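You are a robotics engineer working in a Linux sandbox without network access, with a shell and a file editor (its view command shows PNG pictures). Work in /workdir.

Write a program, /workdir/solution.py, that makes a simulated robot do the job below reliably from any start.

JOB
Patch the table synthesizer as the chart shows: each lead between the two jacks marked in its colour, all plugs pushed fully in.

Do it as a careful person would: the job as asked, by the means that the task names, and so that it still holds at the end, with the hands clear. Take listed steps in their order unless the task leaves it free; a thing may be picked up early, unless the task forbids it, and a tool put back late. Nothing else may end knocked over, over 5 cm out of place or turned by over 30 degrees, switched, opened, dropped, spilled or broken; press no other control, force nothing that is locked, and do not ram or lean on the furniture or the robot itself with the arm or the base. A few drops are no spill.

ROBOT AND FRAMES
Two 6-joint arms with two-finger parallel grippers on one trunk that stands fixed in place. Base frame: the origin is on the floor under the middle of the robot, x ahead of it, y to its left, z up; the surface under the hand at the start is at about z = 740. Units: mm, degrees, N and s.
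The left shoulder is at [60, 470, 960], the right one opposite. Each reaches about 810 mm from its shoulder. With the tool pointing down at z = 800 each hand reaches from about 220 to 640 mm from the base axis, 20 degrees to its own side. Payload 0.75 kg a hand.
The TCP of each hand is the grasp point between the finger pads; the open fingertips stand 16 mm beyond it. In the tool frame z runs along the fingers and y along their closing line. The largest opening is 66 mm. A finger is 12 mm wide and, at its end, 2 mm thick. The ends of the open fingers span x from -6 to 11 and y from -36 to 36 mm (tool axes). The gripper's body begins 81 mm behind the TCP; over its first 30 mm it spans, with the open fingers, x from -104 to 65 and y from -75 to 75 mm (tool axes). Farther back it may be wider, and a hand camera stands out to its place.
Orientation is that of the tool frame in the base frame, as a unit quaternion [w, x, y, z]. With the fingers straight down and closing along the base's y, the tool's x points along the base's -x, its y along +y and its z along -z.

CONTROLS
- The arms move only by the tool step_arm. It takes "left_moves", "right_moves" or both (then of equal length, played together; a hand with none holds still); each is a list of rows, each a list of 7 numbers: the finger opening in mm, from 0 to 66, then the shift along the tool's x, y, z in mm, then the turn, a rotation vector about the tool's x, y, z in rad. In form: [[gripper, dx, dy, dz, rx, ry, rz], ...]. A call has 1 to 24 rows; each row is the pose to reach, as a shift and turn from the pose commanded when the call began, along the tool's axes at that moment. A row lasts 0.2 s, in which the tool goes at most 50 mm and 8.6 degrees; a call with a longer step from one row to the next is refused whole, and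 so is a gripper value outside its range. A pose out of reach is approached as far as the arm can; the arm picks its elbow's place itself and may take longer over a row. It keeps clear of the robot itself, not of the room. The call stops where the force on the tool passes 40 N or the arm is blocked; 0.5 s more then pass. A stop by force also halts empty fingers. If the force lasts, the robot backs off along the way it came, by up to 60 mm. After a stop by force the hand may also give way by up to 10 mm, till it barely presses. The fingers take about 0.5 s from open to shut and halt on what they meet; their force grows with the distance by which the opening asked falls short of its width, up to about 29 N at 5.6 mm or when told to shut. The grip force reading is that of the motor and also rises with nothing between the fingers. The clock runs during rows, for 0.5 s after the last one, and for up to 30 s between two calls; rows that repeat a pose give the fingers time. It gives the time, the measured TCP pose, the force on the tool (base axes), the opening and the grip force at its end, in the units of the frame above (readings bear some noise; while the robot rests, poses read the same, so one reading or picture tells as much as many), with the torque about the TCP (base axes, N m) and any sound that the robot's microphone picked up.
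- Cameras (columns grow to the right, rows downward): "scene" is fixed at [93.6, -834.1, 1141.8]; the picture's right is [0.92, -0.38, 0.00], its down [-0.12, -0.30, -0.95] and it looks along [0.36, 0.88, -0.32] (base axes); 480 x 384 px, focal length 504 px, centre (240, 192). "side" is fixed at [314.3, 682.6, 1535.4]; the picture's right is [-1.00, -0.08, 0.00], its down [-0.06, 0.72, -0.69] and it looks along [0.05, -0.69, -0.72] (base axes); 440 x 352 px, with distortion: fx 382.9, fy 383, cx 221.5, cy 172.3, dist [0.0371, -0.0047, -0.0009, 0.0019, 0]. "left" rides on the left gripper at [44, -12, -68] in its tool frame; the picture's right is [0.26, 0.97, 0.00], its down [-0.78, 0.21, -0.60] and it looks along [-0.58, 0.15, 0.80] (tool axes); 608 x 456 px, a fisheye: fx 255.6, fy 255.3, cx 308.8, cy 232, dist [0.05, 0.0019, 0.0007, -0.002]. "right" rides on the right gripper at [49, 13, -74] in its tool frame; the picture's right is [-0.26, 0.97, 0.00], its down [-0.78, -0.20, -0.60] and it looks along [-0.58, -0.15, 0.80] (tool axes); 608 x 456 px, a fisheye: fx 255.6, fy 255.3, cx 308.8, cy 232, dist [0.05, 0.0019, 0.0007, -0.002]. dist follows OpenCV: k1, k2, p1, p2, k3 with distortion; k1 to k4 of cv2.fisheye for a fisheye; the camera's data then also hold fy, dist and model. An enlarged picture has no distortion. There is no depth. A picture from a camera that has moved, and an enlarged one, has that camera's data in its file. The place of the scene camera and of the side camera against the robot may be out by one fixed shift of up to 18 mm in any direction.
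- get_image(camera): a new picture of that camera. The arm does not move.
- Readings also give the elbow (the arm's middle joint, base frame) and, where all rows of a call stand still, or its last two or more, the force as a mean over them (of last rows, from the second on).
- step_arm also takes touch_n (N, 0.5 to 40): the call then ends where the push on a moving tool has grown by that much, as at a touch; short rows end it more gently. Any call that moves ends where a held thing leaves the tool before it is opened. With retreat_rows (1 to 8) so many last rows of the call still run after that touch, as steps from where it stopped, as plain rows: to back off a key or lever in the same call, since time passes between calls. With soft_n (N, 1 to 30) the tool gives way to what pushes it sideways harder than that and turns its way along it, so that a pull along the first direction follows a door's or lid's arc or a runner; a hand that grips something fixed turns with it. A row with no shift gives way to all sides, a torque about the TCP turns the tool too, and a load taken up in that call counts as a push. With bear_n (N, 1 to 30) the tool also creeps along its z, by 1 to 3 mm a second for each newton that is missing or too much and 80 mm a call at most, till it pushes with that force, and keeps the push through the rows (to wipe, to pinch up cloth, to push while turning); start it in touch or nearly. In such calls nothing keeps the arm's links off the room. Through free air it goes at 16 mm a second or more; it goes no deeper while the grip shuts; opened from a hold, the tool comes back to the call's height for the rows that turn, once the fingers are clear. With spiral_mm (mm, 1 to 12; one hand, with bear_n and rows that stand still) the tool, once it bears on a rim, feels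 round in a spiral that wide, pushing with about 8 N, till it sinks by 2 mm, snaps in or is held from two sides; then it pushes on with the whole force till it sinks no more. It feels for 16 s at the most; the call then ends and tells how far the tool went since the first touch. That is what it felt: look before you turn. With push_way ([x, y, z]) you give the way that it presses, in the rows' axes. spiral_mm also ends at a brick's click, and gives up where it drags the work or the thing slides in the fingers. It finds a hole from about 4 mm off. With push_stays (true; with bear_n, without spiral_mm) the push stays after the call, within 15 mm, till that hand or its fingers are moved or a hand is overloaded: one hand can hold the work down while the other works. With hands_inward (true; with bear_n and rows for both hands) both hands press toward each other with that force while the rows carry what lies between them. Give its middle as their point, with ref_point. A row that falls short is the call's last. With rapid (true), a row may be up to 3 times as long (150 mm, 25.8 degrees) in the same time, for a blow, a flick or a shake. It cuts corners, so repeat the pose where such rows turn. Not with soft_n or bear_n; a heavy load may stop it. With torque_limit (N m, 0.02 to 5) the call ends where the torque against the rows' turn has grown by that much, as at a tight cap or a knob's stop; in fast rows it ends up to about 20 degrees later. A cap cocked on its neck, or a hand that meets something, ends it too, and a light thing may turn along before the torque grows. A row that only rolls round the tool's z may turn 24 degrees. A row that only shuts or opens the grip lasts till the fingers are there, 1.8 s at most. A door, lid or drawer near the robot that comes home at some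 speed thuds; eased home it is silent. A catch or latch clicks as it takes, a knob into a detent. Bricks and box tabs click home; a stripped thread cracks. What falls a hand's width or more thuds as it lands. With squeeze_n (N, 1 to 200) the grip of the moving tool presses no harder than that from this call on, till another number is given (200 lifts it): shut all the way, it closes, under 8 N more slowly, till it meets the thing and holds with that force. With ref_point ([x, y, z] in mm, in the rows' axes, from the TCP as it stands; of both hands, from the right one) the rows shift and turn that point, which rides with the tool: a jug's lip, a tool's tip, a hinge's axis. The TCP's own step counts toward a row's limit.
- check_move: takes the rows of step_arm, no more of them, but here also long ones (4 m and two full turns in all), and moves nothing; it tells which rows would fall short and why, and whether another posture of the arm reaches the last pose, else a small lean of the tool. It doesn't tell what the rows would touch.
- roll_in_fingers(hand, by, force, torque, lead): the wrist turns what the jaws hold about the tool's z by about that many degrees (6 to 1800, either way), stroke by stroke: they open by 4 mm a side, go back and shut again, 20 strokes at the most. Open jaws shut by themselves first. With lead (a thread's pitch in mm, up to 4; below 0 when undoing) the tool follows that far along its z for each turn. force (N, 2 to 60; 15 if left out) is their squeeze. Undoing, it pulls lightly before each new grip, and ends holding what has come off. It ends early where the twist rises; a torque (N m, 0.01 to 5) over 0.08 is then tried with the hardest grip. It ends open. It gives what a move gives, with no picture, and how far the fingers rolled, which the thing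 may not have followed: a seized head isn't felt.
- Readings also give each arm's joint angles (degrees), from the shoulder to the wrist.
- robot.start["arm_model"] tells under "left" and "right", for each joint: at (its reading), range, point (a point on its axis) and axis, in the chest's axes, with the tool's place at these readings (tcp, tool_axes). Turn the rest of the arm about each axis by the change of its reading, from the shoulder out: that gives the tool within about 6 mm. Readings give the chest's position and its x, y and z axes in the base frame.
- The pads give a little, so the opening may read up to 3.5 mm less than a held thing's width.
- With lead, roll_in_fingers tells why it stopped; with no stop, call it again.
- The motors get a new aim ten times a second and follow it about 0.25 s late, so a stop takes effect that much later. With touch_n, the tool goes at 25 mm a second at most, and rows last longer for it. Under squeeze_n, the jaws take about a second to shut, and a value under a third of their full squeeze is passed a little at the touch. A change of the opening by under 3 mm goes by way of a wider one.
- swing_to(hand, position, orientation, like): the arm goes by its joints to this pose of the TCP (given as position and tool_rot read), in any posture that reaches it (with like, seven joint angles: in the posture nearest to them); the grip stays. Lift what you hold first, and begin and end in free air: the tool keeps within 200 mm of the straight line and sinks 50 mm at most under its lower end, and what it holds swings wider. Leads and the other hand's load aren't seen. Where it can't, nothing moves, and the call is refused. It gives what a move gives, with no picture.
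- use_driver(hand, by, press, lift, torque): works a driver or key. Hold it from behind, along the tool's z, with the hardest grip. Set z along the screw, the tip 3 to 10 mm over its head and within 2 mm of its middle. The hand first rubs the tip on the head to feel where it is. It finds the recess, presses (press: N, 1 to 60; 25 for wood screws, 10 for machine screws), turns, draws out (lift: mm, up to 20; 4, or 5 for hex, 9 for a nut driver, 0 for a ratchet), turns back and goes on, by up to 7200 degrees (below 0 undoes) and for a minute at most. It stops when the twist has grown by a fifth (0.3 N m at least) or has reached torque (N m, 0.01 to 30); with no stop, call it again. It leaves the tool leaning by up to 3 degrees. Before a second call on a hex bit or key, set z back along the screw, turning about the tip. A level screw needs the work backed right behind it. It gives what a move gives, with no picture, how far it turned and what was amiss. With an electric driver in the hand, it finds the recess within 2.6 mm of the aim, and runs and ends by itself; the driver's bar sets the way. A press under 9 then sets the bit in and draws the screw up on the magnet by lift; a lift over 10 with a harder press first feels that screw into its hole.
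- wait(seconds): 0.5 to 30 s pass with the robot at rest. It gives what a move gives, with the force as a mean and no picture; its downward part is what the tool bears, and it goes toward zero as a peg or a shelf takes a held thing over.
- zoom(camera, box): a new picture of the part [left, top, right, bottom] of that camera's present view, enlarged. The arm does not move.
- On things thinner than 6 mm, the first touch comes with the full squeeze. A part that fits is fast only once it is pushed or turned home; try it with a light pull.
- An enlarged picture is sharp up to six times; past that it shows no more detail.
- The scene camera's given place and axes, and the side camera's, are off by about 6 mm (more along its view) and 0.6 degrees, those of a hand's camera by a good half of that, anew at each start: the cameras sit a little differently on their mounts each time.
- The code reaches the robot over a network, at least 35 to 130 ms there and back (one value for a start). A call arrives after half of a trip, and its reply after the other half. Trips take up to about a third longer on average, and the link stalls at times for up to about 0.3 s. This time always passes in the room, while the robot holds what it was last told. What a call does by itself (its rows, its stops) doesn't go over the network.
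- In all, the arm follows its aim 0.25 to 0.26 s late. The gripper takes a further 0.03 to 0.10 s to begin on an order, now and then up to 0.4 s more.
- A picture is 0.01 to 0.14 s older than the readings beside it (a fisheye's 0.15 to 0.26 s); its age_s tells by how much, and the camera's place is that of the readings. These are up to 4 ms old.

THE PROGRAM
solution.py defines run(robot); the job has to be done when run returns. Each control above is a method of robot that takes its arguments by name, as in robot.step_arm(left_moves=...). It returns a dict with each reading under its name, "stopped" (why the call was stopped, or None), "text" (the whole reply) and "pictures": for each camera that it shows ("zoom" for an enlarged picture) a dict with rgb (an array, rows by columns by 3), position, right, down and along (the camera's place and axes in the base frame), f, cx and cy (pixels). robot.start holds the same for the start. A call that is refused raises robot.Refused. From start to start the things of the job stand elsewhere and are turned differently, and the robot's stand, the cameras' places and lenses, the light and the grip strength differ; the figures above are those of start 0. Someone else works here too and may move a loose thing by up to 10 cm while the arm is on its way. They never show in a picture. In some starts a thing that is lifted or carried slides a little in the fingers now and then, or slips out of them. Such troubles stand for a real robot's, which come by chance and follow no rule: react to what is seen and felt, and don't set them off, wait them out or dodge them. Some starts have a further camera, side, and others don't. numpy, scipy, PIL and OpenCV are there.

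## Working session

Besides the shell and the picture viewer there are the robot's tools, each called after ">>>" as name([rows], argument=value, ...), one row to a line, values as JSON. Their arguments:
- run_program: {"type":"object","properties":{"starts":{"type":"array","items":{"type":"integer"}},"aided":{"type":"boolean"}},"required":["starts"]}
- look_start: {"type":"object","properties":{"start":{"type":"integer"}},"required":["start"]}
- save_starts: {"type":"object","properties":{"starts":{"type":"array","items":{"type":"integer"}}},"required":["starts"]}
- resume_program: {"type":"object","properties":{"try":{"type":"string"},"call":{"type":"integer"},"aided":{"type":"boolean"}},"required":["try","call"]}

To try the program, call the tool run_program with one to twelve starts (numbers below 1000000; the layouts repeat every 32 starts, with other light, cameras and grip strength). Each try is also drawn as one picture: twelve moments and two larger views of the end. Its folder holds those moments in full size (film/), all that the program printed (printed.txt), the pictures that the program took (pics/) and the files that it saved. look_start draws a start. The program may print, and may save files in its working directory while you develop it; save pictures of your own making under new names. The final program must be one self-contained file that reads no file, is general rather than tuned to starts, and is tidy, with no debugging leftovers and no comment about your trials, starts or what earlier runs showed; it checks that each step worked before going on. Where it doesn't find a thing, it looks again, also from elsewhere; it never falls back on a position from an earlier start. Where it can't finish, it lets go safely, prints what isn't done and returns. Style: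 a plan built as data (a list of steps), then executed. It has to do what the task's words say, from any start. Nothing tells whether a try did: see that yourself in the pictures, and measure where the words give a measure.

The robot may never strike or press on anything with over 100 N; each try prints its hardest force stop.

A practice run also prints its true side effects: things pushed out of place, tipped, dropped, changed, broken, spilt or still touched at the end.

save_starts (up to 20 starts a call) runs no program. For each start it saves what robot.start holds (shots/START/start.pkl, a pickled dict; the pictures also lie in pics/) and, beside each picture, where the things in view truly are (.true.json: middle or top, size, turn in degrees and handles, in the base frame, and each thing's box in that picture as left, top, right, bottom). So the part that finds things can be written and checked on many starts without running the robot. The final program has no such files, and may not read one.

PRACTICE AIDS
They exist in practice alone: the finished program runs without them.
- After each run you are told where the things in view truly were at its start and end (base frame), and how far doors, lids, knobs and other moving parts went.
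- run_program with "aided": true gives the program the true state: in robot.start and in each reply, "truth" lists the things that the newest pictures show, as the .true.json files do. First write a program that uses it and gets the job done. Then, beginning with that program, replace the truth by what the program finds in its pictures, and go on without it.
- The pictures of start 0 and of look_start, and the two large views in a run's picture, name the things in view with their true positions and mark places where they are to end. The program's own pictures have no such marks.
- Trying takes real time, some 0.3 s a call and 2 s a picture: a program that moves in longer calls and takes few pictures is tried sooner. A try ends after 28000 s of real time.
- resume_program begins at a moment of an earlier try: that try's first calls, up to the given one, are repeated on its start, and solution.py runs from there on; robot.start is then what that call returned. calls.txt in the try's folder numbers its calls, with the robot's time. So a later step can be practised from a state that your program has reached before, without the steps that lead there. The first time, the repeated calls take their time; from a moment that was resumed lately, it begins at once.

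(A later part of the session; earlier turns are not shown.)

```bash
cd /workdir; cat dev/dbg.py dev/f4.py dev/sum.sh dev/lg.sh; cd dev; sh sum.sh 020_start75 2>&1 | cut -c1-200 | head -120
```

```text
# ---------------- development helpers
import pickle, time, sys, traceback
np.set_printoptions(precision=2,suppress=True,linewidth=200)
SNAPS=[];LOG=open('log.txt','w');T0=time.time();STATE={'clock':0,'n':0}
def log(*a): print('[%d %.1f %d]'%(STATE['n'],STATE['clock'],time.time()-T0),*a,file=LOG,flush=True)
class Spy:
    def __init__(s,r): s._r=r;s.start=r.start;s.Refused=r.Refused;STATE['robot']=s
    def __getattr__(s,k):
        def f(**kw):
            r=getattr(s._r,k)(**kw);STATE['n']+=1;STATE['clock']=r.get('clock',STATE['clock'])
            if 'truth' in r: STATE['truth']=r['truth']
            ex=[l for l in r['text'].split('\n') if not l.startswith(('clock','left_','right_','chest','left joints','right joints'))]
            if ex and k not in('zoom','get_image'): log('   TEXT',' | '.join(ex))
            return r
        return f
_move=Hand.move
def move(s,*g,**kw):
    ok=_move(s,*g,**kw);e=g[-1].twist_to(s.pose) if g else np.zeros(6)
    log(s.name[0],'move',s.pose(GRIP).round(1),'err',e[:3].round(1),np.degrees(e[3:]).round(1),'F',s.reply[s.name+'_wrist_force'],'gap',s.gap,s.reply[s.name+'_finger_force'],'strain %.1f'%s.strain(s.pose),kw or '')
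    return ok
Hand.move=move
_pic=Hand.picture
def picture(s,*a,**kw):
    v=_pic(s,*a,**kw);v.n=STATE['n'];v.hand=s.name;v.gap=s.gap;v.tool=s.pose;v.mount=s.mount;v.tag=STATE.get('tag');v.by=sys._getframe(1).f_code.co_name;SNAPS.append(v);return v
Hand.picture=picture
_tb=Hand.take_bearings
def take_bearings(s,v,j,sh):
    g=v.pose;ok=_tb(s,v,j,sh);e=g.twist_to(v.pose);st=s.calibration.state
    log(s.name[0],'bearings',ok,e[:3].round(1),np.degrees(e[3:]),sh,'panel',st[:3].round(1),np.degrees(st[3]).round(2));return ok
Hand.take_bearings=take_bearings
def watch(cal,X,size,cam='scene'):
    r=STATE['robot'];v=View(r.start['pictures'][cam]);X=cal.panel(cal.state)(X);u=v.project(X);h=size/2*v.focal[0]/norm(X-v.pose.p)
    H,W=v.rgb.shape[:2]
    try: r.zoom(camera=cam,box=[int(x) for x in (max(0,u[0]-h*1.25),max(0,u[1]-h),min(W,u[0]+h*1.25),min(H,u[1]+h))])
    except r.Refused as e: log('refused',e)
def dump():
    def plain(x): return (x.R,x.p) if isinstance(x,Pose) else x
    pickle.dump([{k:plain(x) for k,x in v.__dict__.items() if k not in('hsv','fields')} for v in SNAPS],open('snaps.pkl','wb'))
def fmt(x):
    if isinstance(x,Plug): return 'Plug(%s %s th%.0f s%.2f)'%(x.middle.round(1),x.axis,slant_of(x),x.support)
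    if isinstance(x,Hand): return x.name[0]
    if isinstance(x,Pose): return 'Pose(%s z%s)'%(x.p.round(),x.R[:,2])
    if isinstance(x,(list,tuple)): return '['+', '.join(map(fmt,x))+']'
    if isinstance(x,View) or isinstance(x,np.ndarray) and x.size>50: return ''
    if isinstance(x,float): return '%.1f'%x
    return str(x)
def trace(cls,*names,enter=False):
    for n in names:
        def w(f,n=n):
            def g(s,*a,**k):
                if enter: log('>>',n,fmt(a))
                t=time.process_time();r=f(s,*a,**k);log('<<',n,fmt(a),'->',fmt(r),'cpu %.2f'%(time.process_time()-t));return r
            return g
        setattr(cls,n,w(getattr(cls,n)))
trace(Job,'plug_in','search','pick','turn_plug','seat','hand_over','pull_out','hang_out','recover','find_panel','inspect',enter=True)
trace(Job,'close_up','draw_up','held_plug','ease_in','heights_of_plugs','order','sight');trace(Bench,'grasp','ledge');trace(Hand,'sight_fingertips')
def dump():
    def plain(x): return (x.R,x.p) if isinstance(x,Pose) else x
    with open('snaps.pkl','ab') as f:
        for v in SNAPS:
            d={k:plain(x) for k,x in v.__dict__.items()};d['rgb']=cv2.imencode('.jpg',v.rgb,[1,97,cv2.IMWRITE_JPEG_SAMPLING_FACTOR,cv2.IMWRITE_JPEG_SAMPLING_FACTOR_444])[1];pickle.dump(d,f)
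    SNAPS.clear()

CALLS=open('calls.pkl','wb')
_play=Hand.play
def play(s,aims,options):
    q0=s.angles;ok=_play(s,aims,options)
    pickle.dump(dict(n=STATE['n'],hand=s.name,q0=q0,q=s.angles,aims=np.array([s.linkage.joints(a) for a in aims]),options=options,opening=s.opening,tag=STATE.get('tag'),by=sys._getframe(3).f_code.co_name,
        reply={k:v for k,v in s.reply.items() if k not in('pictures','truth')}),CALLS);CALLS.flush();return ok
Hand.play=play

def wrap(n,before=None,after=None):
    f=getattr(Job,n)
    def g(s,*a,**k):
        if before: before(s,*a)
        r=f(s,*a,**k)
        if after: after(s,*a)
        return r
    g.__name__=n;setattr(Job,n,g)
def _w(s,*a):
    if WATCH: watch(s.calibration,[0,0,0],520)
    dump()
wrap('plug_in',lambda s,c:STATE.update(tag=c),_w);wrap('recover',_w);wrap('inspect',lambda s:STATE.update(tag='inspect'),_w)
wrap('order',lambda s:log(s.whereabouts,s.sureness,s.crossings))
import builtins
def print(*a,**k):
    builtins.print(*([] if k else [STATE['n']]),*a,**k)
    if not k and '-' in a: log('SETBACK',*a)
_run=run
def run(robot):
    try: _run(Spy(robot))
    except Exception: log(traceback.format_exc());print('EXC')
    dump()
WATCH=1
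TIME_LIMIT=1300
#!/bin/sh
# sum.sh run from to : compact story
W=200 sh lg.sh $1 ${2:-0} ${3:-9999} '<< search|>> seat|>> hand_over|>> pull_out|>> turn_plug|>> hang|SETBACK|<< ease_in|<< seat|>> find_panel' | sed 's/<< search \[\([a-z]*\)\] -> /@\1 /; s/ th[-0-9]* s\(0\...\|1.00\))\]$/ \1/; s/Plug(//; s/>> seat \[\(.\), .*th\([-0-9]*\).*), \([0-9]*\), [a-z]*\]/seat\3\1 th\2/; s/>> hand_over.*/RELAY/; s/>> pull_out \[\(.\), \([0-9]*\).*/pull\2\1/; s/[0-9]* >> turn_plug.*/turn/; s/[0-9]* >> hang.*/hang/; s/[0-9]* << ease_in.*-> \(.\).*/\1/; s/[0-9]* << seat.*/OK/; s/>> find_panel.*/FINDPANEL/; s/\([0-9][0-9]\)\.[0-9]*/\1/g' | tr '\n' ' ' | sed 's/ \([0-9]* @\)/\n\1/g'; echo
#!/bin/sh
# lg.sh run from to [grep]
awk -v a=$2 -v b=$3 '{n=substr($1,2)+0; if(n>=a&&n<=b||substr($1,1,1)!="[")print}' /workdir/runs/$1/log.txt | sed 's/ lag \[[^]]*\]//; s/  */ /g; s/\[ /[/g; s/ \]/]/g; s/np.float64//; s/ cpu .*//; s/^\[\([0-9]*\) [^]]*\]/\1/' | grep -Ev "TEXT stops so far: [0-9]*(, the hardest at [0-9]* N)?$" | grep -E "${4:-.}" | cut -c1-${W:-170}
0 FINDPANEL 19 FINDPANEL
47 @red [r, [-64 -250 -47] [0.33 0.93 -0.13] 0.90 turn hang 68 seat8r th45 T OK
87 @red [r, [82 -192 -33] [-0.1 -0.6 -0.79] 0.83 turn 104 RELAY T 117 pull6l 128 seat0l th45 T OK
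144 @yellow [l, [-91 259 -49] [-0.08 -1. -0.] 0.86 turn hang 164 seat1l th43 T OK
180 @yellow [l, [73 242 -39] [-0.29 0.77 -0.56] 0.86 187 SETBACK patch yellow - the fingers stand 0.0 mm apart, which is not a plug
196 @yellow [l, [79 269 -45] [-0.5 0.79 -0.35] 0.86 turn 214 seat12l th37 T OK
231 @pink [l, [188 225 -48] [0.47 -0.88 -0.07] 0.87 turn hang 252 seat5l th38 T OK
273 @pink [l, [52 302 -46] [0.23 0.94 -0.25] 0.87 turn 289 seat3l th50 T OK
308 @green [r, [-170 -235 -47] [-0.06 0.98 -0.2] 0.88 turn hang 329 seat9r th41 T OK
345 @green [r, [59 -194 -34] [-0.13 -0.64 -0.76] 0.82 turn 364 seat6r th39 T OK
383 @blue [l, [-107 179 -48] [-0.54 -0.83 -0.1] 0.92 turn hang 402 seat11l th40 T OK
418 @blue [l, [20 215 -33] [-0.05 0.58 -0.81] 0.97 426 RELAY T 439 pull18r 449 seat16r th42 T OK
464 @purple [r, [77 -286 -48] [0.1 0.99 0.07] 0.86 turn hang 484 seat17r th41 T OK
500 @purple [r, [59 -235 -40] [-0.42 -0.74 -0.53] 0.91 turn turn 525 seat7r th42 T OK
543 @black [l, [97 267 -46] [-0.13 -0.97 -0.22] 0.81 turn 558 RELAY hang T 573 pull10r hang 585 SETBACK patch black - the lead could not be lifted
643 @black [r, [39 -51 7.5] [-0.6 0.79 -0.12] 0.65 652 SETBACK patch black - the fingers stand 0.2 mm apart, which is not a plug
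671 @black [r, [39 -51 7.7] [-0.61 0.78 -0.13] 0.69 turn hang 693 seat20r th39 T OK
730 @black [r, [116 -269 -43] [-0.68 -0.6 -0.42] 0.77 turn 748 seat19r th45 T OK
765 @orange [r, [13 -240 -47] [0.12 0.98 -0.18] 0.93 turn hang 784 seat21r th40 T OK
799 @orange [r, [58 -264 -43] [-0.48 -0.77 -0.42] 0.93 turn 815 seat15r th42 T OK
852 @blue None 852 pull16r 865 SETBACK patch blue - the plug is stuck
891 @blue [r, [-28 -196 -46] [0.91 0.29 -0.28] 0.55 turn hang 913 seat16r th36 T T 946 SETBACK patch blue - the plug would not snap home
961 @blue [r, [31 -233 -48] [-0.13 0.98 -0.12] 0.86 967 SETBACK patch blue - the fingers stand 0.0 mm apart, which is not a plug
977 @blue [r, [-42 -238 -47] [0.99 -0.09 -0.13] 0.88 turn hang 995 seat16r th41 F 1010 SETBACK patch blue - the plug lies askew in the fingers
1034 @blue [r, [14 -237 -46] [-0.87 -0.43 -0.23] 0.81 turn hang 1054 seat16r th40 T F F F F F 1127 SETBACK patch blue - the pin would not enter its jack 
```

View /workdir/runs/020_start75/film.png

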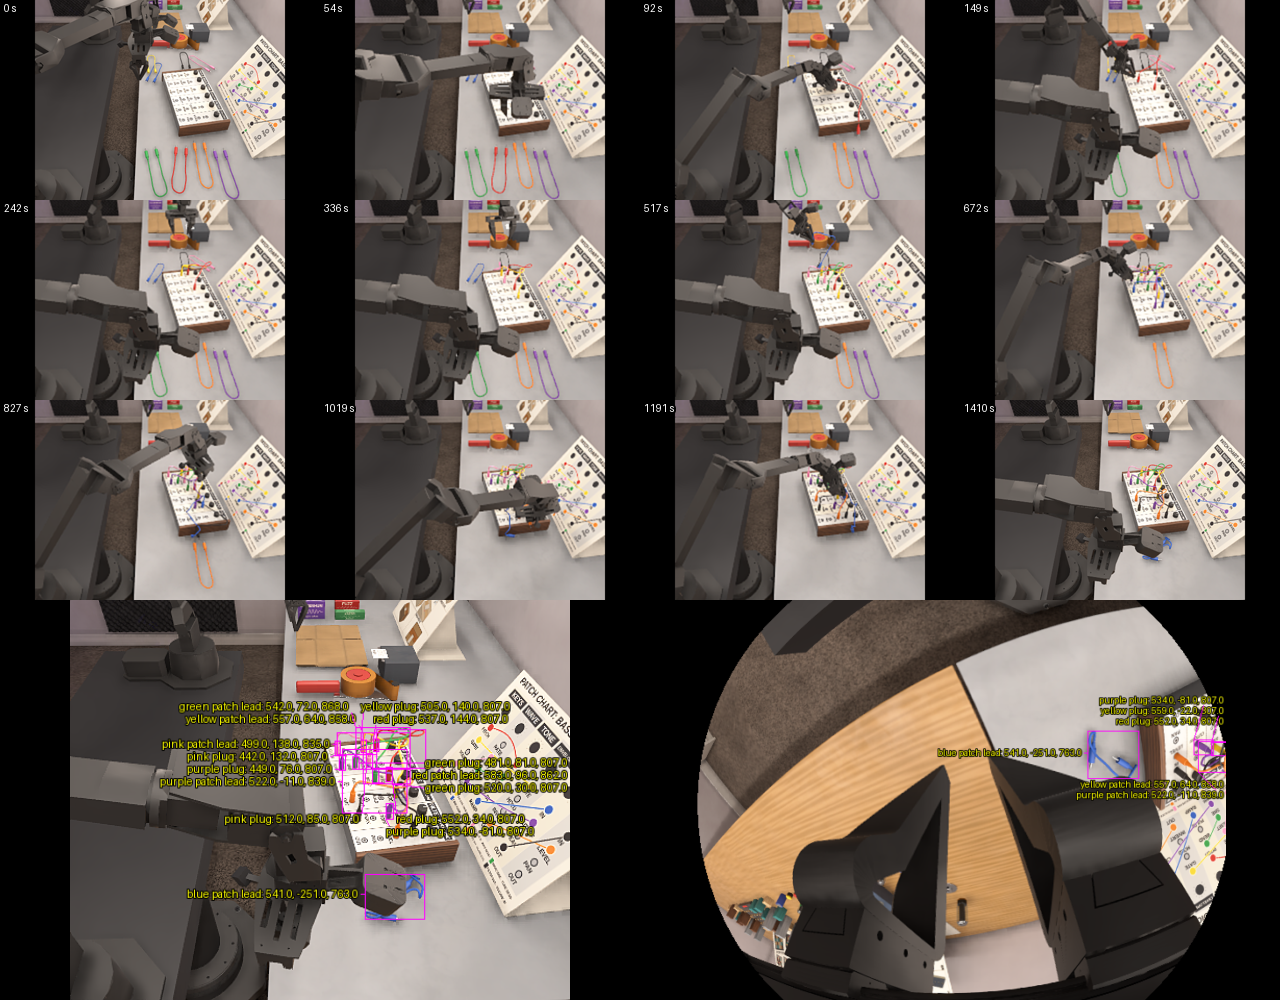

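```bash
cd /workdir/dev; W=230 sh lg.sh 020_start75 556 600 | grep -v close_up | head -70; for s in 70 88 98; do echo; echo == $s; sh sum.sh 020_start$s | cut -c1-200; done
```

```text
556 l move [94.5 195.2 -19.6] err [-1.4 -0.8 -2.6] [-0.1 0.3 0.] F [6.5, -2.8, -1.8] gap 10.6 33.0 strain 0.0 {'squeeze_n': 200, 'pace': 6}
557 l move [94.7 199.4 50.1] err [-1.2 -0.6 -2.9] [-0. 0.4 -0.5] F [-0.6, -0.3, -2.4] gap 10.6 32.8 strain 0.0 
557 << turn_plug [l, None] -> None
558 << held_plug [l, Plug([5.7 0. 7.9] [0.64 0. 0.77] th40 s0.00)] -> Plug([5.8 0.1 7.] [0.67 0. 0.74] th42 s0.63)
558 >> hand_over [l, Plug([5.8 0.1 7.] [0.67 0. 0.74] th42 s0.63), black]
558 >> hang_out [l, -101.0, 128.0]
559 l move [95.4 201.4 266.7] err [0.8 1.9 -3.3] [0.2 0.1 -0.2] F [6.8, -3.6, 1.8] gap 10.6 32.9 strain 0.0 {'pace': 30}
560 l move [-101.7 127.8 267.1] err [-0.8 -0.3 -2.9] [0.4 -0.2 0.5] F [2.5, -4.9, 0.5] gap 10.6 32.6 strain 0.0 {'pace': 30}
561 l move [-99. 127.2 130.] err [2. -0.9 -0.] [0.4 -0.3 0.1] F [-1.5, 1.0, 1.7] gap 10.6 32.9 strain 0.0 {'pace': 30}
561 << hang_out [l, -101.0, 128.0] -> None
562 l move [-29.2 28.5 60.4] err [0. 0.5 2.5] [0.1 -0.3 0.2] F [0.2, -0.6, 2.5] gap 10.6 33.2 strain 0.0 {'rest': 1, 'pace': 32}
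563 l bearings True [-0. 0.4 0.1] [0.05 -0.02 -0.07] (0.5, 1.5) panel [508.1 0. 796.2] 8.52
564 l move [-11.8 26.5 36.6] err [-0.5 -1.3 2.7] [-0.3 -0.2 -0.1] F [-3.8, 4.3, 2.6] gap 10.6 33.0 strain 0.0 {'pace': 15, 'rest': 1}
565 l bearings True [-0.1 0. 0.1] [-0.04 0.03 0.] (0.5, 1.5) panel [508.1 -0. 796.2] 8.52
566 << held_plug [l, Plug([5.8 0.1 7.] [0.67 0. 0.74] th42 s0.63)] -> Plug([5.7 0.1 7.3] [0.7 -0. 0.71] th45 s0.52)
567 l move [-11.3 26.3 29.5] err [0.2 -1.5 0.2] [0. -0. -0.4] F [-0.6, -0.1, 3.5] gap 10.6 32.9 strain 0.0 {'pace': 3}
568 l move [-11.6 27.9 23.9] err [-0.2 0. -1.3] [0.2 -0.1 -0.4] F [-0.2, -1.5, 5.0] gap 10.6 32.7 strain 0.0 {'pace': 3, 'push': array([-0., -0., -2.])}
569 l move [-11.4 27.9 23.1] err [0.1 0. 0.1] [0. -0.1 -0.2] F [-2.8, 3.9, 5.6] gap 10.6 33.4 strain 0.0 {'pace': 3, 'push': array([0.13, -0.21, -2.74])}
569 << ease_in [l, Plug([5.7 0.1 7.3] [0.7 -0. 0.71] th45 s0.52), 0, [-16. 28. 0.]] -> True
570 l move [-11. 27.3 19.3] err [0.4 -0.6 3.] [0.3 -0.2 -0.] F [-6.5, 8.7, 7.4] gap 10.6 32.6 strain 0.0 {'pace': 3, 'push': array([-0., -0., -1.])}
571 l move [-11. 27.4 19.4] err [0. 0. 0.] [0. -0. -0.1] F [-1.2, 0.0, 2.9] gap 10.6 32.9 strain 0.0 {'push': array([0., 0., 0.])}
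572 l move [-10.9 27.4 19.4] err [0. 0. 0.] [0. 0. 0.] F [0.8, -1.4, 0.8] gap 20.5 0.1 strain 0.0 {'opening': 21}
573 l move [-74.4 27.9 110.6] err [-0.2 0.6 -2.8] [0.4 -0. 0.2] F [0.5, -0.9, -2.0] gap 20.5 0.0 strain 0.0 {'pace': 25}
573 >> pull_out [r, 10, 5.0]
574 l move [-103.8 468.7 178.9] err [-1.1 -1.1 -3.9] [-0.4 0.7 -0.] F [3.7, -1.1, -0.3] gap 20.5 0.0 strain 0.0 {'rest': 1}
575 r move [-33.5 24.6 40.] err [0.9 -1.4 -4.2] [-0.4 0.1 -0.2] F [-2.9, -4.8, 0.8] gap 21.3 0.0 strain 0.0 {'rest': 1, 'opening': 21}
576 r bearings True [0.1 -0.2 -0.] [-0.05 0.06 -0.11] (0.5, 1.5) panel [508.1 0.1 796.2] 8.56
577 r move [-12.6 29.1 15.8] err [-0.5 0.7 -1.6] [-0.1 0.3 0.1] F [-4.0, -5.7, 1.4] gap 21.3 0.3 strain 0.0 {'pace': 8, 'push': array([0., 0., 0.])}
578 r move [-10.5 29.6 19.] err [1.4 1.1 1.6] [0.1 -0. 0.1] F [2.9, 4.9, -2.4] gap 21.3 0.0 strain 0.0 {'pace': 8, 'push': array([0.6 , -0.67, 1.64])}
579 r move [-10.2 29.2 20.] err [0. 0. 0.] [0. 0. 0.] F [2.3, 4.0, -0.2] gap 11.2 33.4 strain 0.0 {'opening': 0, 'squeeze_n': 200}
580 r move [-9.6 30.8 27.3] err [0.6 1.6 1.3] [-0.1 0.2 -0.2] F [-0.3, -0.8, -3.5] gap 11.0 32.6 strain 0.0 {'pace': 3, 'push': array([0., 0., 2.]), 'squeeze_n': 200}
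581 r move [-8.6 30.2 33.6] err [1.6 0.9 0.3] [0.2 -0.1 0.2] F [3.4, 6.0, -2.6] gap 11.0 33.1 strain 0.0 {'pace': 3, 'push': array([0., 0., 2.]), 'squeeze_n': 200}
582 r move [-9.6 29.5 39.3] err [0.7 0.2 -0.2] [0.3 0.3 -0.1] F [4.2, 5.1, -2.8] gap 11.0 32.6 strain 0.0 {'pace': 3, 'push': array([0., 0., 2.]), 'squeeze_n': 200}
583 r move [-12.1 29.2 53.4] err [-1.7 0. -6.6] [-0.3 0.9 -0.1] F [-0.5, 0.3, -4.5] gap 11.0 33.1 strain 0.0 {'pace': 15}
583 << draw_up [r] -> None
584 << held_plug [r, Plug([5.7 0. 7.9] [0.64 0. 0.77] th40 s0.00)] -> Plug([7.5 -0.1 7.] [0.65 -0.05 0.76] th41 s0.45)
584 << pull_out [r, 10, 5.0] -> Plug([7.5 -0.1 7.] [0.65 -0.05 0.76] th41 s0.45)
584 << hand_over [l, Plug([5.8 0.1 7.] [0.67 0. 0.74] th42 s0.63), black] -> [r, Plug([7.5 -0.1 7.] [0.65 -0.05 0.76] th41 s0.45)]
584 >> hang_out [r, 70.0, -240.0]
585 TEXT stops so far: 1 | stopped in row 3 (right hand): the arm was blocked; the commanded pose is now the measured one
585 r move [-15.8 21.1 51.4] err [-3.1 -7.2 -68.2] [-4.5 3.9 -0.6] F [-0.7, -1.8, 0.3] gap 11.0 32.4 strain 0.0 {'pace': 30}
585 SETBACK patch black - the lead could not be lifted
586 >> recover [black]
587 r move [-17.8 24.3 59.8] err [-1.9 3.2 2.4] [0.1 0.3 -0.1] F [-0.4, 1.2, -5.4] gap 11.0 32.7 strain 0.0 {'pace': 3, 'push': array([0., 0., 2.]), 'squeeze_n': 200}
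588 r move [-20.3 24.3 61.6] err [-4.4 3.2 -4.2] [0. 0.4 0.1] F [2.1, 7.0, -5.8] gap 11.0 32.5 strain 0.0 {'pace': 3, 'push': array([0., 0., 2.]), 'squeeze_n': 200}
589 r move [-22.7 28.1 66.2] err [-6.7 6.9 -1.3] [0.3 0.8 0.3] F [-4.8, -0.6, -10.7] gap 11.0 33.3 strain 0.0 {'pace': 3, 'push': array([0., 0., 6.]), 'squeeze_n': 200}
590 r move [-27.5 26. 69.5] err [-11.1 5.1 -21.7] [-1. 2.6 -0.1] F [-1.9, 8.6, -12.6] gap 11.2 32.3 strain 0.0 {'pace': 15}
590 << draw_up [r] -> None
591 TEXT heard: pop | stops so far: 1
591 r move [3. -238. 125.4] err [2.8 1.9 5.4] [0.3 -0.7 0.2] F [-2.3, 0.6, -3.4] gap 10.8 33.5 strain 0.0 {'pace': 32}
592 r move [3.6 -238.8 -24.8] err [3.5 1.1 5.7] [0.5 -0.6 0.1] F [-1.3, 0.4, 6.0] gap 10.6 33.3 strain 0.0 {'pace': 15, 'push': array([0., 0., 0.])}
593 r move [4.9 -238.3 -23.3] err [1.2 0.5 1.5] [0.1 -0.2 0.] F [-2.5, -1.4, -0.1] gap 10.6 33.4 strain 0.0 {'push': array([0., 0., 0.])}
594 r move [5.1 -238.5 -22.9] err [0. 0. 0.] [0. 0. 0.] F [-2.7, -1.7, -0.9] gap 20.7 0.0 strain 0.0 {'opening': 21}
595 r move [-8.2 -240.9 100.] err [3.4 -1.4 4.4] [0.1 -0.4 0.1] F [-0.5, -0.5, -2.4] gap 20.7 0.1 strain 0.0 {'pace': 25}
596 r move [-7.3 -240.3 122.2] err [0.8 0.6 2.2] [0.4 -0.3 -0.1] F [0.5, 0.7, -2.8] gap 20.7 0.0 strain 0.0 
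597 r move [-8.2 -240.8 151.8] err [-0.1 0.1 1.8] [0.3 -0.3 -0.4] F [-0.9, -1.2, -1.6] gap 20.7 0.0 strain 0.0 
597 << recover [black] -> None
597 >> plug_in [black]
597 >> search [black]
598 r move [41.3 -295.4 143.7] err [1.1 -1. 4.2] [0.3 -0.4 0.3] F [9.0, 3.1, 0.9] gap 65.5 0.1 strain 0.1 {'rest': 1, 'opening': 66}

== 70
0 FINDPANEL 19 FINDPANEL
44 @red [r, [-4.6 -242 -48] [-0.16 0.98 -0.08] 0.88 turn hang 64 seat8r th40 T OK
79 @red [r, [51 -190 -33] [-0.21 -0.59 -0.78] 0.82 turn 103 RELAY T 115 pull5l 125 seat0l th42 T OK
143 @yellow [l, [-20 249 -48] [0.34 -0.94 -0.09] 0.73 turn hang 164 seat1l th40 T OK
180 @yellow [l, [86 243 -41] [-0.15 0.87 -0.47] 0.83 turn 198 seat12l th40 T OK
216 @pink [l, [157 271 -48] [0.21 -0.97 -0.11] 0.90 turn hang 236 seat5l th37 T OK
252 @pink [l, [43 208 -34] [-0.44 0.47 -0.76] 0.95 261 seat3l th45 T OK
280 @green [r, [-105 -271 -48] [0.17 0.98 0.09] 0.92 turn hang 300 seat9r th39 T OK
315 @green [r, [40 -190 -33] [-0.19 -0.58 -0.79] 0.87 turn 332 seat6r th39 T OK
350 @blue [l, [-66 268 -48] [0.26 -0.96 0.11] 0.92 turn hang 370 seat11l th40 T OK
387 @blue [l, [3.1 209 -32] [-0.14 0.56 -0.82] 0.90 395 RELAY T 408 pull13r 417 seat16r th35 T OK
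437 @purple [r, [178 -222 -48] [0.36 0.93 -0.1] 0.88 turn 453 SETBACK patch purple - the plug lies askew in the fingers
472 @purple [r, [8.9 -228 -48] [-0.99 0.06 -0.1] 0.90 turn hang 491 seat17r th40 T OK
508 @purple [r, [44 -255 -45] [-0.42 -0.84 -0.35] 0.93 turn 523 seat7r th47 T OK
542 @black [l, [105 267 -48] [0.45 -0.89 -0.1] 0.78 turn 557 RELAY hang T 573 pull10r hang 584 SETBACK patch black - the lead could not be lifted
607 @black [r, [-13 -31 21] [-0.25 0.57 -0.78] 0.58 hang 625 seat20r th38 627 FINDPANEL T OK
662 @black [r, [-50 -61 16] [-0.68 -0.45 -0.58] 0.83 turn 678 seat19r th49 T OK
697 @orange [r, [65 -289 -48] [-0.06 1. 0.05] 0.88 turn hang 716 seat21r th40 T OK
738 @orange [r, [-23 -286 -48] [-0.67 -0.74 -0.05] 0.90 turn 753 seat15r th41 T OK
798 @blue [r, [-34 -21 6.9] [-0.21 0.98 -0.07] 0.71 806 SETBACK patch blue - the fingers stand 2.0 mm apart, which is not a plug
825 @blue None 825 pull16r 837 SETBACK patch blue - the plug is stuck
852 @blue [r, [13 -108 6.1] [-0.95 -0.31 0.01] 0.85 turn hang 871 seat16r th42 F F F T T 941 SETBACK patch blue - the plug would not snap home
957 @blue [r, [-22 -284 -49] [0.61 0.79 0.03] 0.82 turn hang 976 seat16r th45 T 998 SETBACK patch blue - the plug is stuck
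1025 @blue [r, [6.2 -206 -48] [0.03 0.99 -0.1] 0.88 turn hang 1045 seat16r th38 F T OK
1083 @blue [r, [81 -192 -45] [0.82 0.5 -0.28] 0.85 turn 1103 seat11r th26 T OK 

== 88
0 FINDPANEL 19 FINDPANEL
44 @red [r, [18 -240 -47] [0.18 0.97 -0.15] 0.94 turn hang 63 seat8r th40 T OK
79 @red [r, [49 -198 -19] [-0.2 -0.61 -0.76] 0.82 turn 95 seat0r th39 T OK
112 @yellow [l, [11 256 -48] [-0.16 -0.98 -0.12] 0.92 turn hang 132 seat1l th39 T OK
148 @yellow [l, [50 255 -43] [-0.55 0.73 -0.41] 0.86 turn 166 seat12l th42 T OK
182 @pink [l, [268 180 -48] [-0.08 -1. -0.05] 0.87 turn hang 203 seat5l th35 T OK
219 @pink [l, [16 209 -35] [-0.5 0.49 -0.72] 0.93 228 seat3l th44 T OK
246 @green [r, [-65 -311 -48] [0.42 0.9 0.07] 0.88 turn hang 266 seat9r th41 T OK
282 @green [r, [38 -192 -33] [-0.18 -0.57 -0.8] 0.85 292 seat6r th47 T OK
309 @blue [l, [-67 224 -47] [-0.15 -0.98 0.15] 0.96 turn hang 330 seat11l th39 T OK
348 @blue [l, [-20 206 -32] [-0.26 0.48 -0.84] 0.86 356 seat16l th41 T OK
376 @purple [r, [153 -259 -42] [-0.12 0.88 -0.47] 0.82 turn hang 398 seat17r th42 T OK
414 @purple [r, [18 -208 -35] [-0.52 -0.48 -0.7] 0.92 423 seat7r th45 T OK
440 @black [l, [113 266 -44] [-0.26 -0.89 -0.36] 0.87 turn 457 RELAY hang T 472 pull10r hang 485 SETBACK patch black - the lead could not be lifted
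525 @black [r, [-30 115 16] [-0.69 0.46 -0.56] 0.58 turn hang 550 seat20r th35 T OK
588 @black None 588 pull20r hang 603 seat20r th43 T OK
623 @black [r, [41 -202 -50] [0.12 0.96 -0.24] 0.88 turn 644 seat19r th40 T OK
661 @orange [r, [60 -295 -48] [-0.04 1. 0.05] 0.88 turn hang 680 seat21r th41 T OK
697 @orange [r, [55 -213 -36] [-0.45 -0.56 -0.69] 0.94 turn 719 seat15r th36 T OK 

== 98
0 FINDPANEL 19 FINDPANEL
45 @pink [l, [197 173 -48] [-0.09 -0.99 -0.07] 0.93 turn hang 66 seat5l th39 T OK
82 @pink [l, [39 209 -33] [-0.31 0.51 -0.8] 0.93 91 seat3l th35 T OK
108 @blue [l, [-34 245 -48] [-0. -1. -0.08] 0.79 turn hang 128 seat11l th40 T OK
144 @blue [l, [-3.3 207 -32] [-0.2 0.5 -0.84] 0.95 152 seat16l th44 T OK
170 @black [l, [97 247 -47] [0.18 -0.97 -0.14] 0.84 turn 185 RELAY hang T 200 pull7r hang 216 seat20r th39 T OK
231 @black [r, [60 -227 -43] [-0.82 -0.42 -0.4] 0.94 turn 247 seat19r th42 T OK
264 @orange [r, [50 -279 -49] [0.21 0.98 0.03] 0.95 turn hang 284 seat21r th43 T OK
301 @orange [r, [70 -216 -35] [-0.27 -0.66 -0.7] 0.94 312 seat15r th49 T OK
329 @red [r, [-28 -266 -47] [-0.25 0.96 -0.14] 0.92 turn hang 348 seat8r th40 T OK
369 @red [r, [102 -191 -32] [0.24 -0.49 -0.84] 0.80 377 RELAY T 392 pull1l 397 SETBACK patch red - the fingers stand 0.0 mm apart, which is not a plug
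406 @red [l, [26 109 6.3] [0.38 -0.92 0.02] 0.94 turn 427 seat0l th40 T OK
444 @yellow [l, [62 294 -44] [0.02 -0.92 -0.38] 0.85 turn hang 465 seat1l th42 T T OK
499 @yellow [l, [36 254 -44] [-0.65 0.65 -0.39] 0.93 turn 514 seat12l th38 T T 552 SETBACK patch yellow - the plug would not snap home
566 @yellow [l, [25 233 -48] [-0.34 -0.93 -0.11] 0.93 turn 581 seat12l th39 T T 626 SETBACK patch yellow - the plug would not snap home
640 @yellow [l, [62 264 -49] [-1. 0.09 0.04] 0.88 turn 654 seat12l th38 T T OK
692 @green [r, [-68 -234 -47] [0.08 0.99 -0.15] 0.92 turn hang 712 seat9r th42 T OK
731 @green [r, [49 -191 -32] [-0.08 -0.57 -0.82] 0.84 turn 746 seat6r th39 T OK
763 @purple [r, [146 -255 -48] [-0.28 0.96 0.07] 0.90 turn hang 783 seat17r th40 T OK
800 @purple [r, [44 -207 -34] [-0.4 -0.52 -0.76] 0.93 808 seat7r th45 T OK 
```

```bash
cd /workdir/dev; W=200 sh lg.sh 020_start98 514 552 | grep -v close_up | sed 's/strain 0.0//; s/array//' | head -70; W=200 sh lg.sh 020_start98 654 682 | grep -v close_up | sed 's/strain 0.0//; s/array//'
```

```text
514 << held_plug [l, Plug([5.7 0. 7.9] [0.64 0. 0.77] th40 s0.00)] -> Plug([5.3 0.2 8.2] [0.62 0.01 0.78] th38 s0.68)
514 >> seat [l, Plug([5.3 0.2 8.2] [0.62 0.01 0.78] th38 s0.68), 12, yellow]
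516 l move [33.8 -21.5 57.4] err [-1. 0.7 -0.8] [0.5 -0.1 0.] F [1.1, -0.8, 0.9] gap 10.6 32.4  {'rest': 1, 'pace': 32}
517 l bearings True [0. 0.4 0.5] [-0.09 0.02 0.14] (0.5, 1.5) panel [448.4 2.4 795.4] 5.2
518 l move [52.7 -28.9 34.5] err [1.5 0.7 0.2] [-0.1 0.1 0.3] F [-5.5, 5.2, 0.7] gap 10.6 33.4  {'pace': 15, 'rest': 1}
519 l bearings True [0.3 0.3 -0.6] [-0.05 0.01 0.1] (0.5, 1.5) panel [448.3 2.2 795.3] 5.15
520 << held_plug [l, Plug([5.3 0.2 8.2] [0.62 0.01 0.78] th38 s0.68)] -> Plug([5.7 0.2 7.9] [0.57 0.02 0.82] th35 s0.56)
521 l move [53.7 -29.6 30.2] err [2. 0.1 1.2] [0.1 -0.3 0.1] F [-3.7, 6.3, 1.6] gap 10.6 33.3  {'pace': 3}
522 l move [52.4 -29.7 24.7] err [0.8 0.1 -0.3] [0.2 -0.1 -0.1] F [2.4, -2.0, 3.7] gap 10.6 32.8  {'pace': 3, 'push': ([-0., -0., -2.])}
523 l move [52.5 -29.8 23.8] err [0.9 0. 0.1] [0.2 -0.1 -0.2] F [4.5, -3.7, 0.0] gap 10.6 33.2  {'pace': 3, 'push': ([-1.24, -0.37, -2.74])}
524 l move [52.5 -29.8 23.8] err [0.9 0. 1.] [0.2 -0.1 -0.2] F [5.5, -6.0, -1.2] gap 10.6 32.9  {'pace': 3, 'push': ([-1.42, -0.25, -3.75])}
525 l move [52.4 -29.6 22.9] err [0.8 0.2 0.1] [0.1 -0.2 -0.4] F [5.3, -5.1, -0.5] gap 10.6 33.3  {'pace': 3, 'push': ([-1.42, -0.25, -5.14])}
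525 << ease_in [l, Plug([5.7 0.2 7.9] [0.57 0.02 0.82] th35 s0.56), -24, [48. -28. 0.]] -> True
526 l move [51.3 -29.2 16.1] err [-0.3 0.5 4.1] [0.4 -0.4 -0.3] F [-5.1, 6.6, 15.6] gap 10.6 32.9  {'pace': 3, 'push': ([0, 0, -10])}
527 l move [51.6 -29.4 15.5] err [-0. 0.3 3.5] [0.3 -0.5 -0.2] F [-6.4, 7.0, 20.9] gap 10.6 33.2  {'pace': 3, 'push': ([0, 0, -16])}
528 l move [52. -29.8 15.5] err [0.4 -0. 3.5] [0.3 -0.4 -0.3] F [-7.2, 8.4, 18.8] gap 10.6 32.7  {'pace': 3, 'push': ([3, -3, -17])}
529 l move [50.5 -28.8 12.1] err [-1.1 1. 0.2] [0.3 -0. -0.2] F [3.7, -4.9, 22.2] gap 10.8 33.1  {'pace': 3, 'push': ([-3, 3, -17])}
530 l move [50.7 -28.9 12.] err [-0.9 0.8 0.1] [0.5 -0.2 -0.] F [-6.1, 7.2, 22.8] gap 10.6 32.8  {'pace': 3, 'push': ([0, 0, -23])}
531 l move [50.6 -29.2 13.7] err [-0. -0.3 -4.3] [0.1 0.2 0.1] F [1.5, 1.4, -7.5] gap 10.6 32.4  {'pace': 3, 'push': ([0., 0., 2.]), 'squeeze_n': 200}
532 l move [50.5 -29.1 18.9] err [-0.2 -0.2 -0.8] [0.4 0.3 -0.] F [-0.6, -0.1, -6.1] gap 10.6 32.8  {'pace': 3, 'push': ([0., 0., 6.]), 'squeeze_n': 200}
533 l move [52.9 -32.6 36.] err [2.1 -3.6 11.1] [-0.8 -0.6 -0.2] F [3.1, -4.7, -2.1] gap 10.6 33.2  {'pace': 3, 'push': ([0., 0., 6.]), 'squeeze_n': 200}
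534 l move [51.6 -29.4 51.6] err [0.9 -0.5 -0.5] [0.1 -0. 0.1] F [-0.4, -0.4, -3.4] gap 10.6 33.3  {'pace': 15}
534 << draw_up [l] -> None
535 l move [34.5 -21.1 56.7] err [-0.2 1.1 -1.6] [0.4 -0.1 0.] F [0.6, -1.2, 2.0] gap 10.6 33.2  {'rest': 1, 'pace': 32}
536 l bearings True [-0. -0.1 -0.3] [-0.05 0.02 -0.01] (0.5, 1.5) panel [448.4 2.2 795.3] 5.15
537 l move [50.2 -29.7 33.3] err [-1. -0. -1.] [-0.2 0.2 0.1] F [-4.5, 6.4, 0.7] gap 10.6 32.6  {'pace': 15, 'rest': 1}
538 l bearings True [-0.3 -0.1 -0.1] [-0.06 0.03 -0.] (0.5, 1.5) panel [448.5 2.3 795.3] 5.15
539 << held_plug [l, Plug([5.3 0.2 8.2] [0.62 0.01 0.78] th38 s0.68)] -> Plug([4. 0.3 6.1] [0.54 0.01 0.84] th33 s0.61)
540 l move [50.9 -30.5 25.4] err [-0.2 -0.8 -1.] [0.3 -0.1 -0.4] F [-4.8, 7.6, 0.3] gap 10.6 33.2  {'pace': 3}
541 l move [51.3 -29.4 23.8] err [0.3 0.2 1.4] [0.2 0.1 0.] F [0.3, -1.0, 0.4] gap 10.6 33.2  {'pace': 3, 'push': ([-0., -0., -2.])}
542 l move [50.7 -29.3 22.] err [-0.4 0.4 -0.4] [0.1 0.1 -0.1] F [2.2, -1.6, -0.7] gap 10.6 32.8  {'pace': 3, 'push': ([-0.34, -0.55, -2.74])}
543 l move [51. -29.6 20.5] err [-0.1 0.1 -0.5] [-0. -0.1 0.] F [-1.1, 1.7, 3.0] gap 10.6 32.5  {'pace': 3, 'push': ([0.59, -0.69, -3.75])}
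543 << ease_in [l, Plug([4. 0.3 6.1] [0.54 0.01 0.84] th33 s0.61), -24, [48. -28. 0.]] -> True
544 l move [50.9 -29.8 13.1] err [-0.3 -0.2 3.7] [0.3 -0.2 -0.2] F [-4.1, 2.0, 16.3] gap 10.8 32.8  {'pace': 3, 'push': ([0, 0, -10])}
545 l move [50.9 -29.6 12.7] err [-0.3 0. 3.3] [0.2 -0.2 -0.1] F [-0.7, -0.6, 19.5] gap 10.8 32.7  {'pace': 3, 'push': ([0, 0, -16])}
546 l move [51.3 -29.6 11.8] err [0.1 0.1 2.4] [-0. -0.2 0.] F [-1.8, 0.0, 22.3] gap 10.8 33.6  {'pace': 3, 'push': ([3, -3, -17])}
547 l move [51.4 -29.6 11.8] err [0.3 0.1 2.4] [-0. -0.1 0.1] F [-2.1, 4.4, 19.3] gap 10.8 32.9  {'pace': 3, 'push': ([-3, 3, -17])}
548 l move [51.4 -29.5 11.7] err [0.3 0.2 2.3] [-0. -0.1 0.1] F [-1.1, 1.8, 23.1] gap 10.8 33.0  {'pace': 3, 'push': ([0, 0, -23])}
549 l move [51.2 -29.5 13.1] err [-0.2 -0.1 -4.7] [0. 0.1 -0.] F [1.7, -1.9, -8.2] gap 10.8 33.1  {'pace': 3, 'push': ([0., 0., 2.]), 'squeeze_n': 200}
550 l move [51.5 -29.7 17.9] err [0.1 -0.2 -1.1] [0.1 0.3 0.] F [-2.1, 2.4, -5.9] gap 10.8 33.0  {'pace': 3, 'push': ([0., 0., 6.]), 'squeeze_n': 200}
551 l move [53.6 -32.2 35.2] err [2. -2.5 11.2] [-0.9 -0.7 0.1] F [-0.6, 0.0, -3.8] gap 10.6 32.9  {'pace': 3, 'push': ([0., 0., 6.]), 'squeeze_n': 200}
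552 l move [51.8 -30.8 53.2] err [0.3 -1.2 1.4] [-0.4 -0.2 -0.] F [-0.3, 1.8, -2.7] gap 10.6 32.9  {'pace': 15}
552 << draw_up [l] -> None
552 SETBACK patch yellow - the plug would not snap home
654 << held_plug [l, Plug([5.7 0. 7.9] [0.64 0. 0.77] th40 s0.00)] -> Plug([5.2 0.3 8.] [0.62 0.01 0.79] th38 s0.67)
654 >> seat [l, Plug([5.2 0.3 8.] [0.62 0.01 0.79] th38 s0.67), 12, yellow]
656 l move [34. -21.1 55.3] err [-0.7 1.2 -2.8] [0.4 -0.2 0.] F [-0.1, -1.7, 1.2] gap 10.6 33.4  {'rest': 1, 'pace': 32}
657 l bearings True [-0.5 0.4 -0.6] [0.03 0.03 -0.09] (0.5, 1.5) panel [448.3 1.9 795.2] 5.09
658 l move [50.7 -27.7 32.3] err [-0.5 2. -1.7] [0.3 -0.1 0.2] F [-4.3, 5.7, 1.4] gap 10.6 33.5  {'pace': 15, 'rest': 1}
659 l bearings True [-0.5 -0.1 0.1] [-0.06 0.03 -0.06] (0.5, 1.5) panel [448.6 2. 795.2] 5.12
660 << held_plug [l, Plug([5.2 0.3 8.] [0.62 0.01 0.79] th38 s0.67)] -> Plug([5.3 0.3 8.2] [0.62 0.01 0.79] th38 s0.61)
661 l move [51.4 -28.6 29.1] err [0.4 1.1 -0.1] [0.3 0. -0.] F [-2.8, 3.9, 0.7] gap 10.6 32.8  {'pace': 3}
662 l move [50.7 -29.4 24.] err [-0.4 0.4 -1.2] [-0. -0.1 -0.2] F [1.7, -2.4, 2.1] gap 10.6 33.3  {'pace': 3, 'push': ([-0., -0., -2.])}
663 l move [51.1 -29.5 23.] err [0. 0.2 -0.] [0.1 0.1 -0.] F [-3.1, 7.0, 3.0] gap 10.6 33.3  {'pace': 3, 'push': ([0.54, -0.5 , -2.74])}
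663 << ease_in [l, Plug([5.3 0.3 8.2] [0.62 0.01 0.79] th38 s0.61), -24, [48. -28. 0.]] -> True
664 l move [51. -29.2 15.8] err [-0.2 0.5 3.5] [0. -0.3 0.1] F [-3.2, 0.5, 15.9] gap 10.6 33.1  {'pace': 3, 'push': ([0, 0, -10])}
665 l move [51.2 -29.3 15.3] err [0.1 0.4 3.1] [0.1 -0.4 -0.1] F [-3.6, 4.9, 18.5] gap 10.6 33.4  {'pace': 3, 'push': ([0, 0, -16])}
666 l move [51.5 -29.4 14.6] err [0.4 0.3 2.4] [0.1 -0.2 -0.1] F [-7.9, 8.6, 20.5] gap 10.6 33.5  {'pace': 3, 'push': ([3, -3, -17])}
667 l move [51.4 -29.2 14.4] err [0.3 0.4 2.2] [0.1 -0.2 -0.] F [-0.4, -2.1, 20.2] gap 10.8 32.8  {'pace': 3, 'push': ([-3, 3, -17])}
668 l move [50.5 -28.7 12.7] err [-0.6 0.9 0.5] [0.2 -0.1 0.1] F [-0.5, -2.1, 21.7] gap 10.8 32.8  {'pace': 3, 'push': ([0, 0, -23])}
669 l move [50.2 -28.6 13.6] err [-0.2 0.2 -5.1] [-0. 0.4 -0.2] F [3.4, -1.5, -9.3] gap 10.8 32.2  {'pace': 3, 'push': ([0., 0., 2.]), 'squeeze_n': 200}
670 l move [50.4 -28.7 15.3] err [-0.1 -0. -4.2] [0.2 0.1 0.] F [2.8, -2.9, -8.6] gap 10.8 32.9  {'pace': 3, 'push': ([0., 0., 6.]), 'squeeze_n': 200}
671 l move [53.4 -32.5 41.8] err [2.7 -3.6 20.3] [-1.2 -1.2 -0.] F [1.7, -2.5, -2.4] gap 10.6 32.8  {'pace': 3, 'push': ([0., 0., 10.]), 'squeeze_n': 200}
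672 l move [50.5 -28.7 51.8] err [-0.1 0. -0.9] [-0.1 -0.2 0.2] F [0.5, 1.6, -2.7] gap 10.6 33.5  {'pace': 15}
672 << draw_up [l] -> None
673 l move [34.1 -22.3 57.5] err [-0.5 0.1 -0.5] [0.3 0.2 -0.4] F [0.5, -1.3, 1.6] gap 10.6 33.5  {'rest': 1, 'pace': 32}
674 l bearings True [0.2 -0.3 -0.2] [-0.02 0.01 -0.02] (0.5, 1.5) panel [448.4 2.2 795.2] 5.13
675 l move [53.5 -28.1 34.6] err [2.3 1.6 0.6] [-0. -0.1 0.4] F [-4.4, 5.3, 0.9] gap 10.6 33.3  {'pace': 15, 'rest': 1}
676 l bearings True [-0.1 0. -0.2] [-0.03 0.01 0.02] (0.5, 1.5) panel [448.5 2.2 795.2] 5.12
677 << held_plug [l, Plug([5.2 0.3 8.] [0.62 0.01 0.79] th38 s0.67)] -> Plug([4. 0.3 6.] [0.61 0.01 0.8] th37 s0.66)
678 l move [52.5 -28.8 27.5] err [1.2 1. 0.9] [-0.1 -0.2 0.2] F [-3.2, 5.9, 0.7] gap 10.6 32.5  {'pace': 3}
679 l move [51.1 -29.7 21.2] err [-0.2 0.1 -1.4] [0.2 0. -0.2] F [-3.5, 6.4, 3.6] gap 10.6 33.1  {'pace': 3, 'push': ([-0., -0., -2.])}
680 l move [51.1 -29.7 18.6] err [-0.2 0.1 -1.6] [0.2 0. -0.4] F [0.0, 0.0, 4.8] gap 10.6 32.7  {'pace': 3, 'push': ([0.31, -0.39, -2.74])}
680 << ease_in [l, Plug([4. 0.3 6.] [0.61 0.01 0.8] th37 s0.66), -24, [48. -28. 0.]] -> True
681 l move [51.6 -29.7 13.2] err [0.2 0.1 3.5] [0.1 -0.2 -0.4] F [-3.6, 4.3, 16.6] gap 10.8 32.5  {'pace': 3, 'push': ([0, 0, -10])}
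682 l move [51.7 -29.7 12.7] err [0.3 0.1 3.] [0.2 -0.3 -0.2] F [-2.5, 2.9, 19.1] gap 10.6 33.2  {'pace': 3, 'push': ([0, 0, -16])}
```

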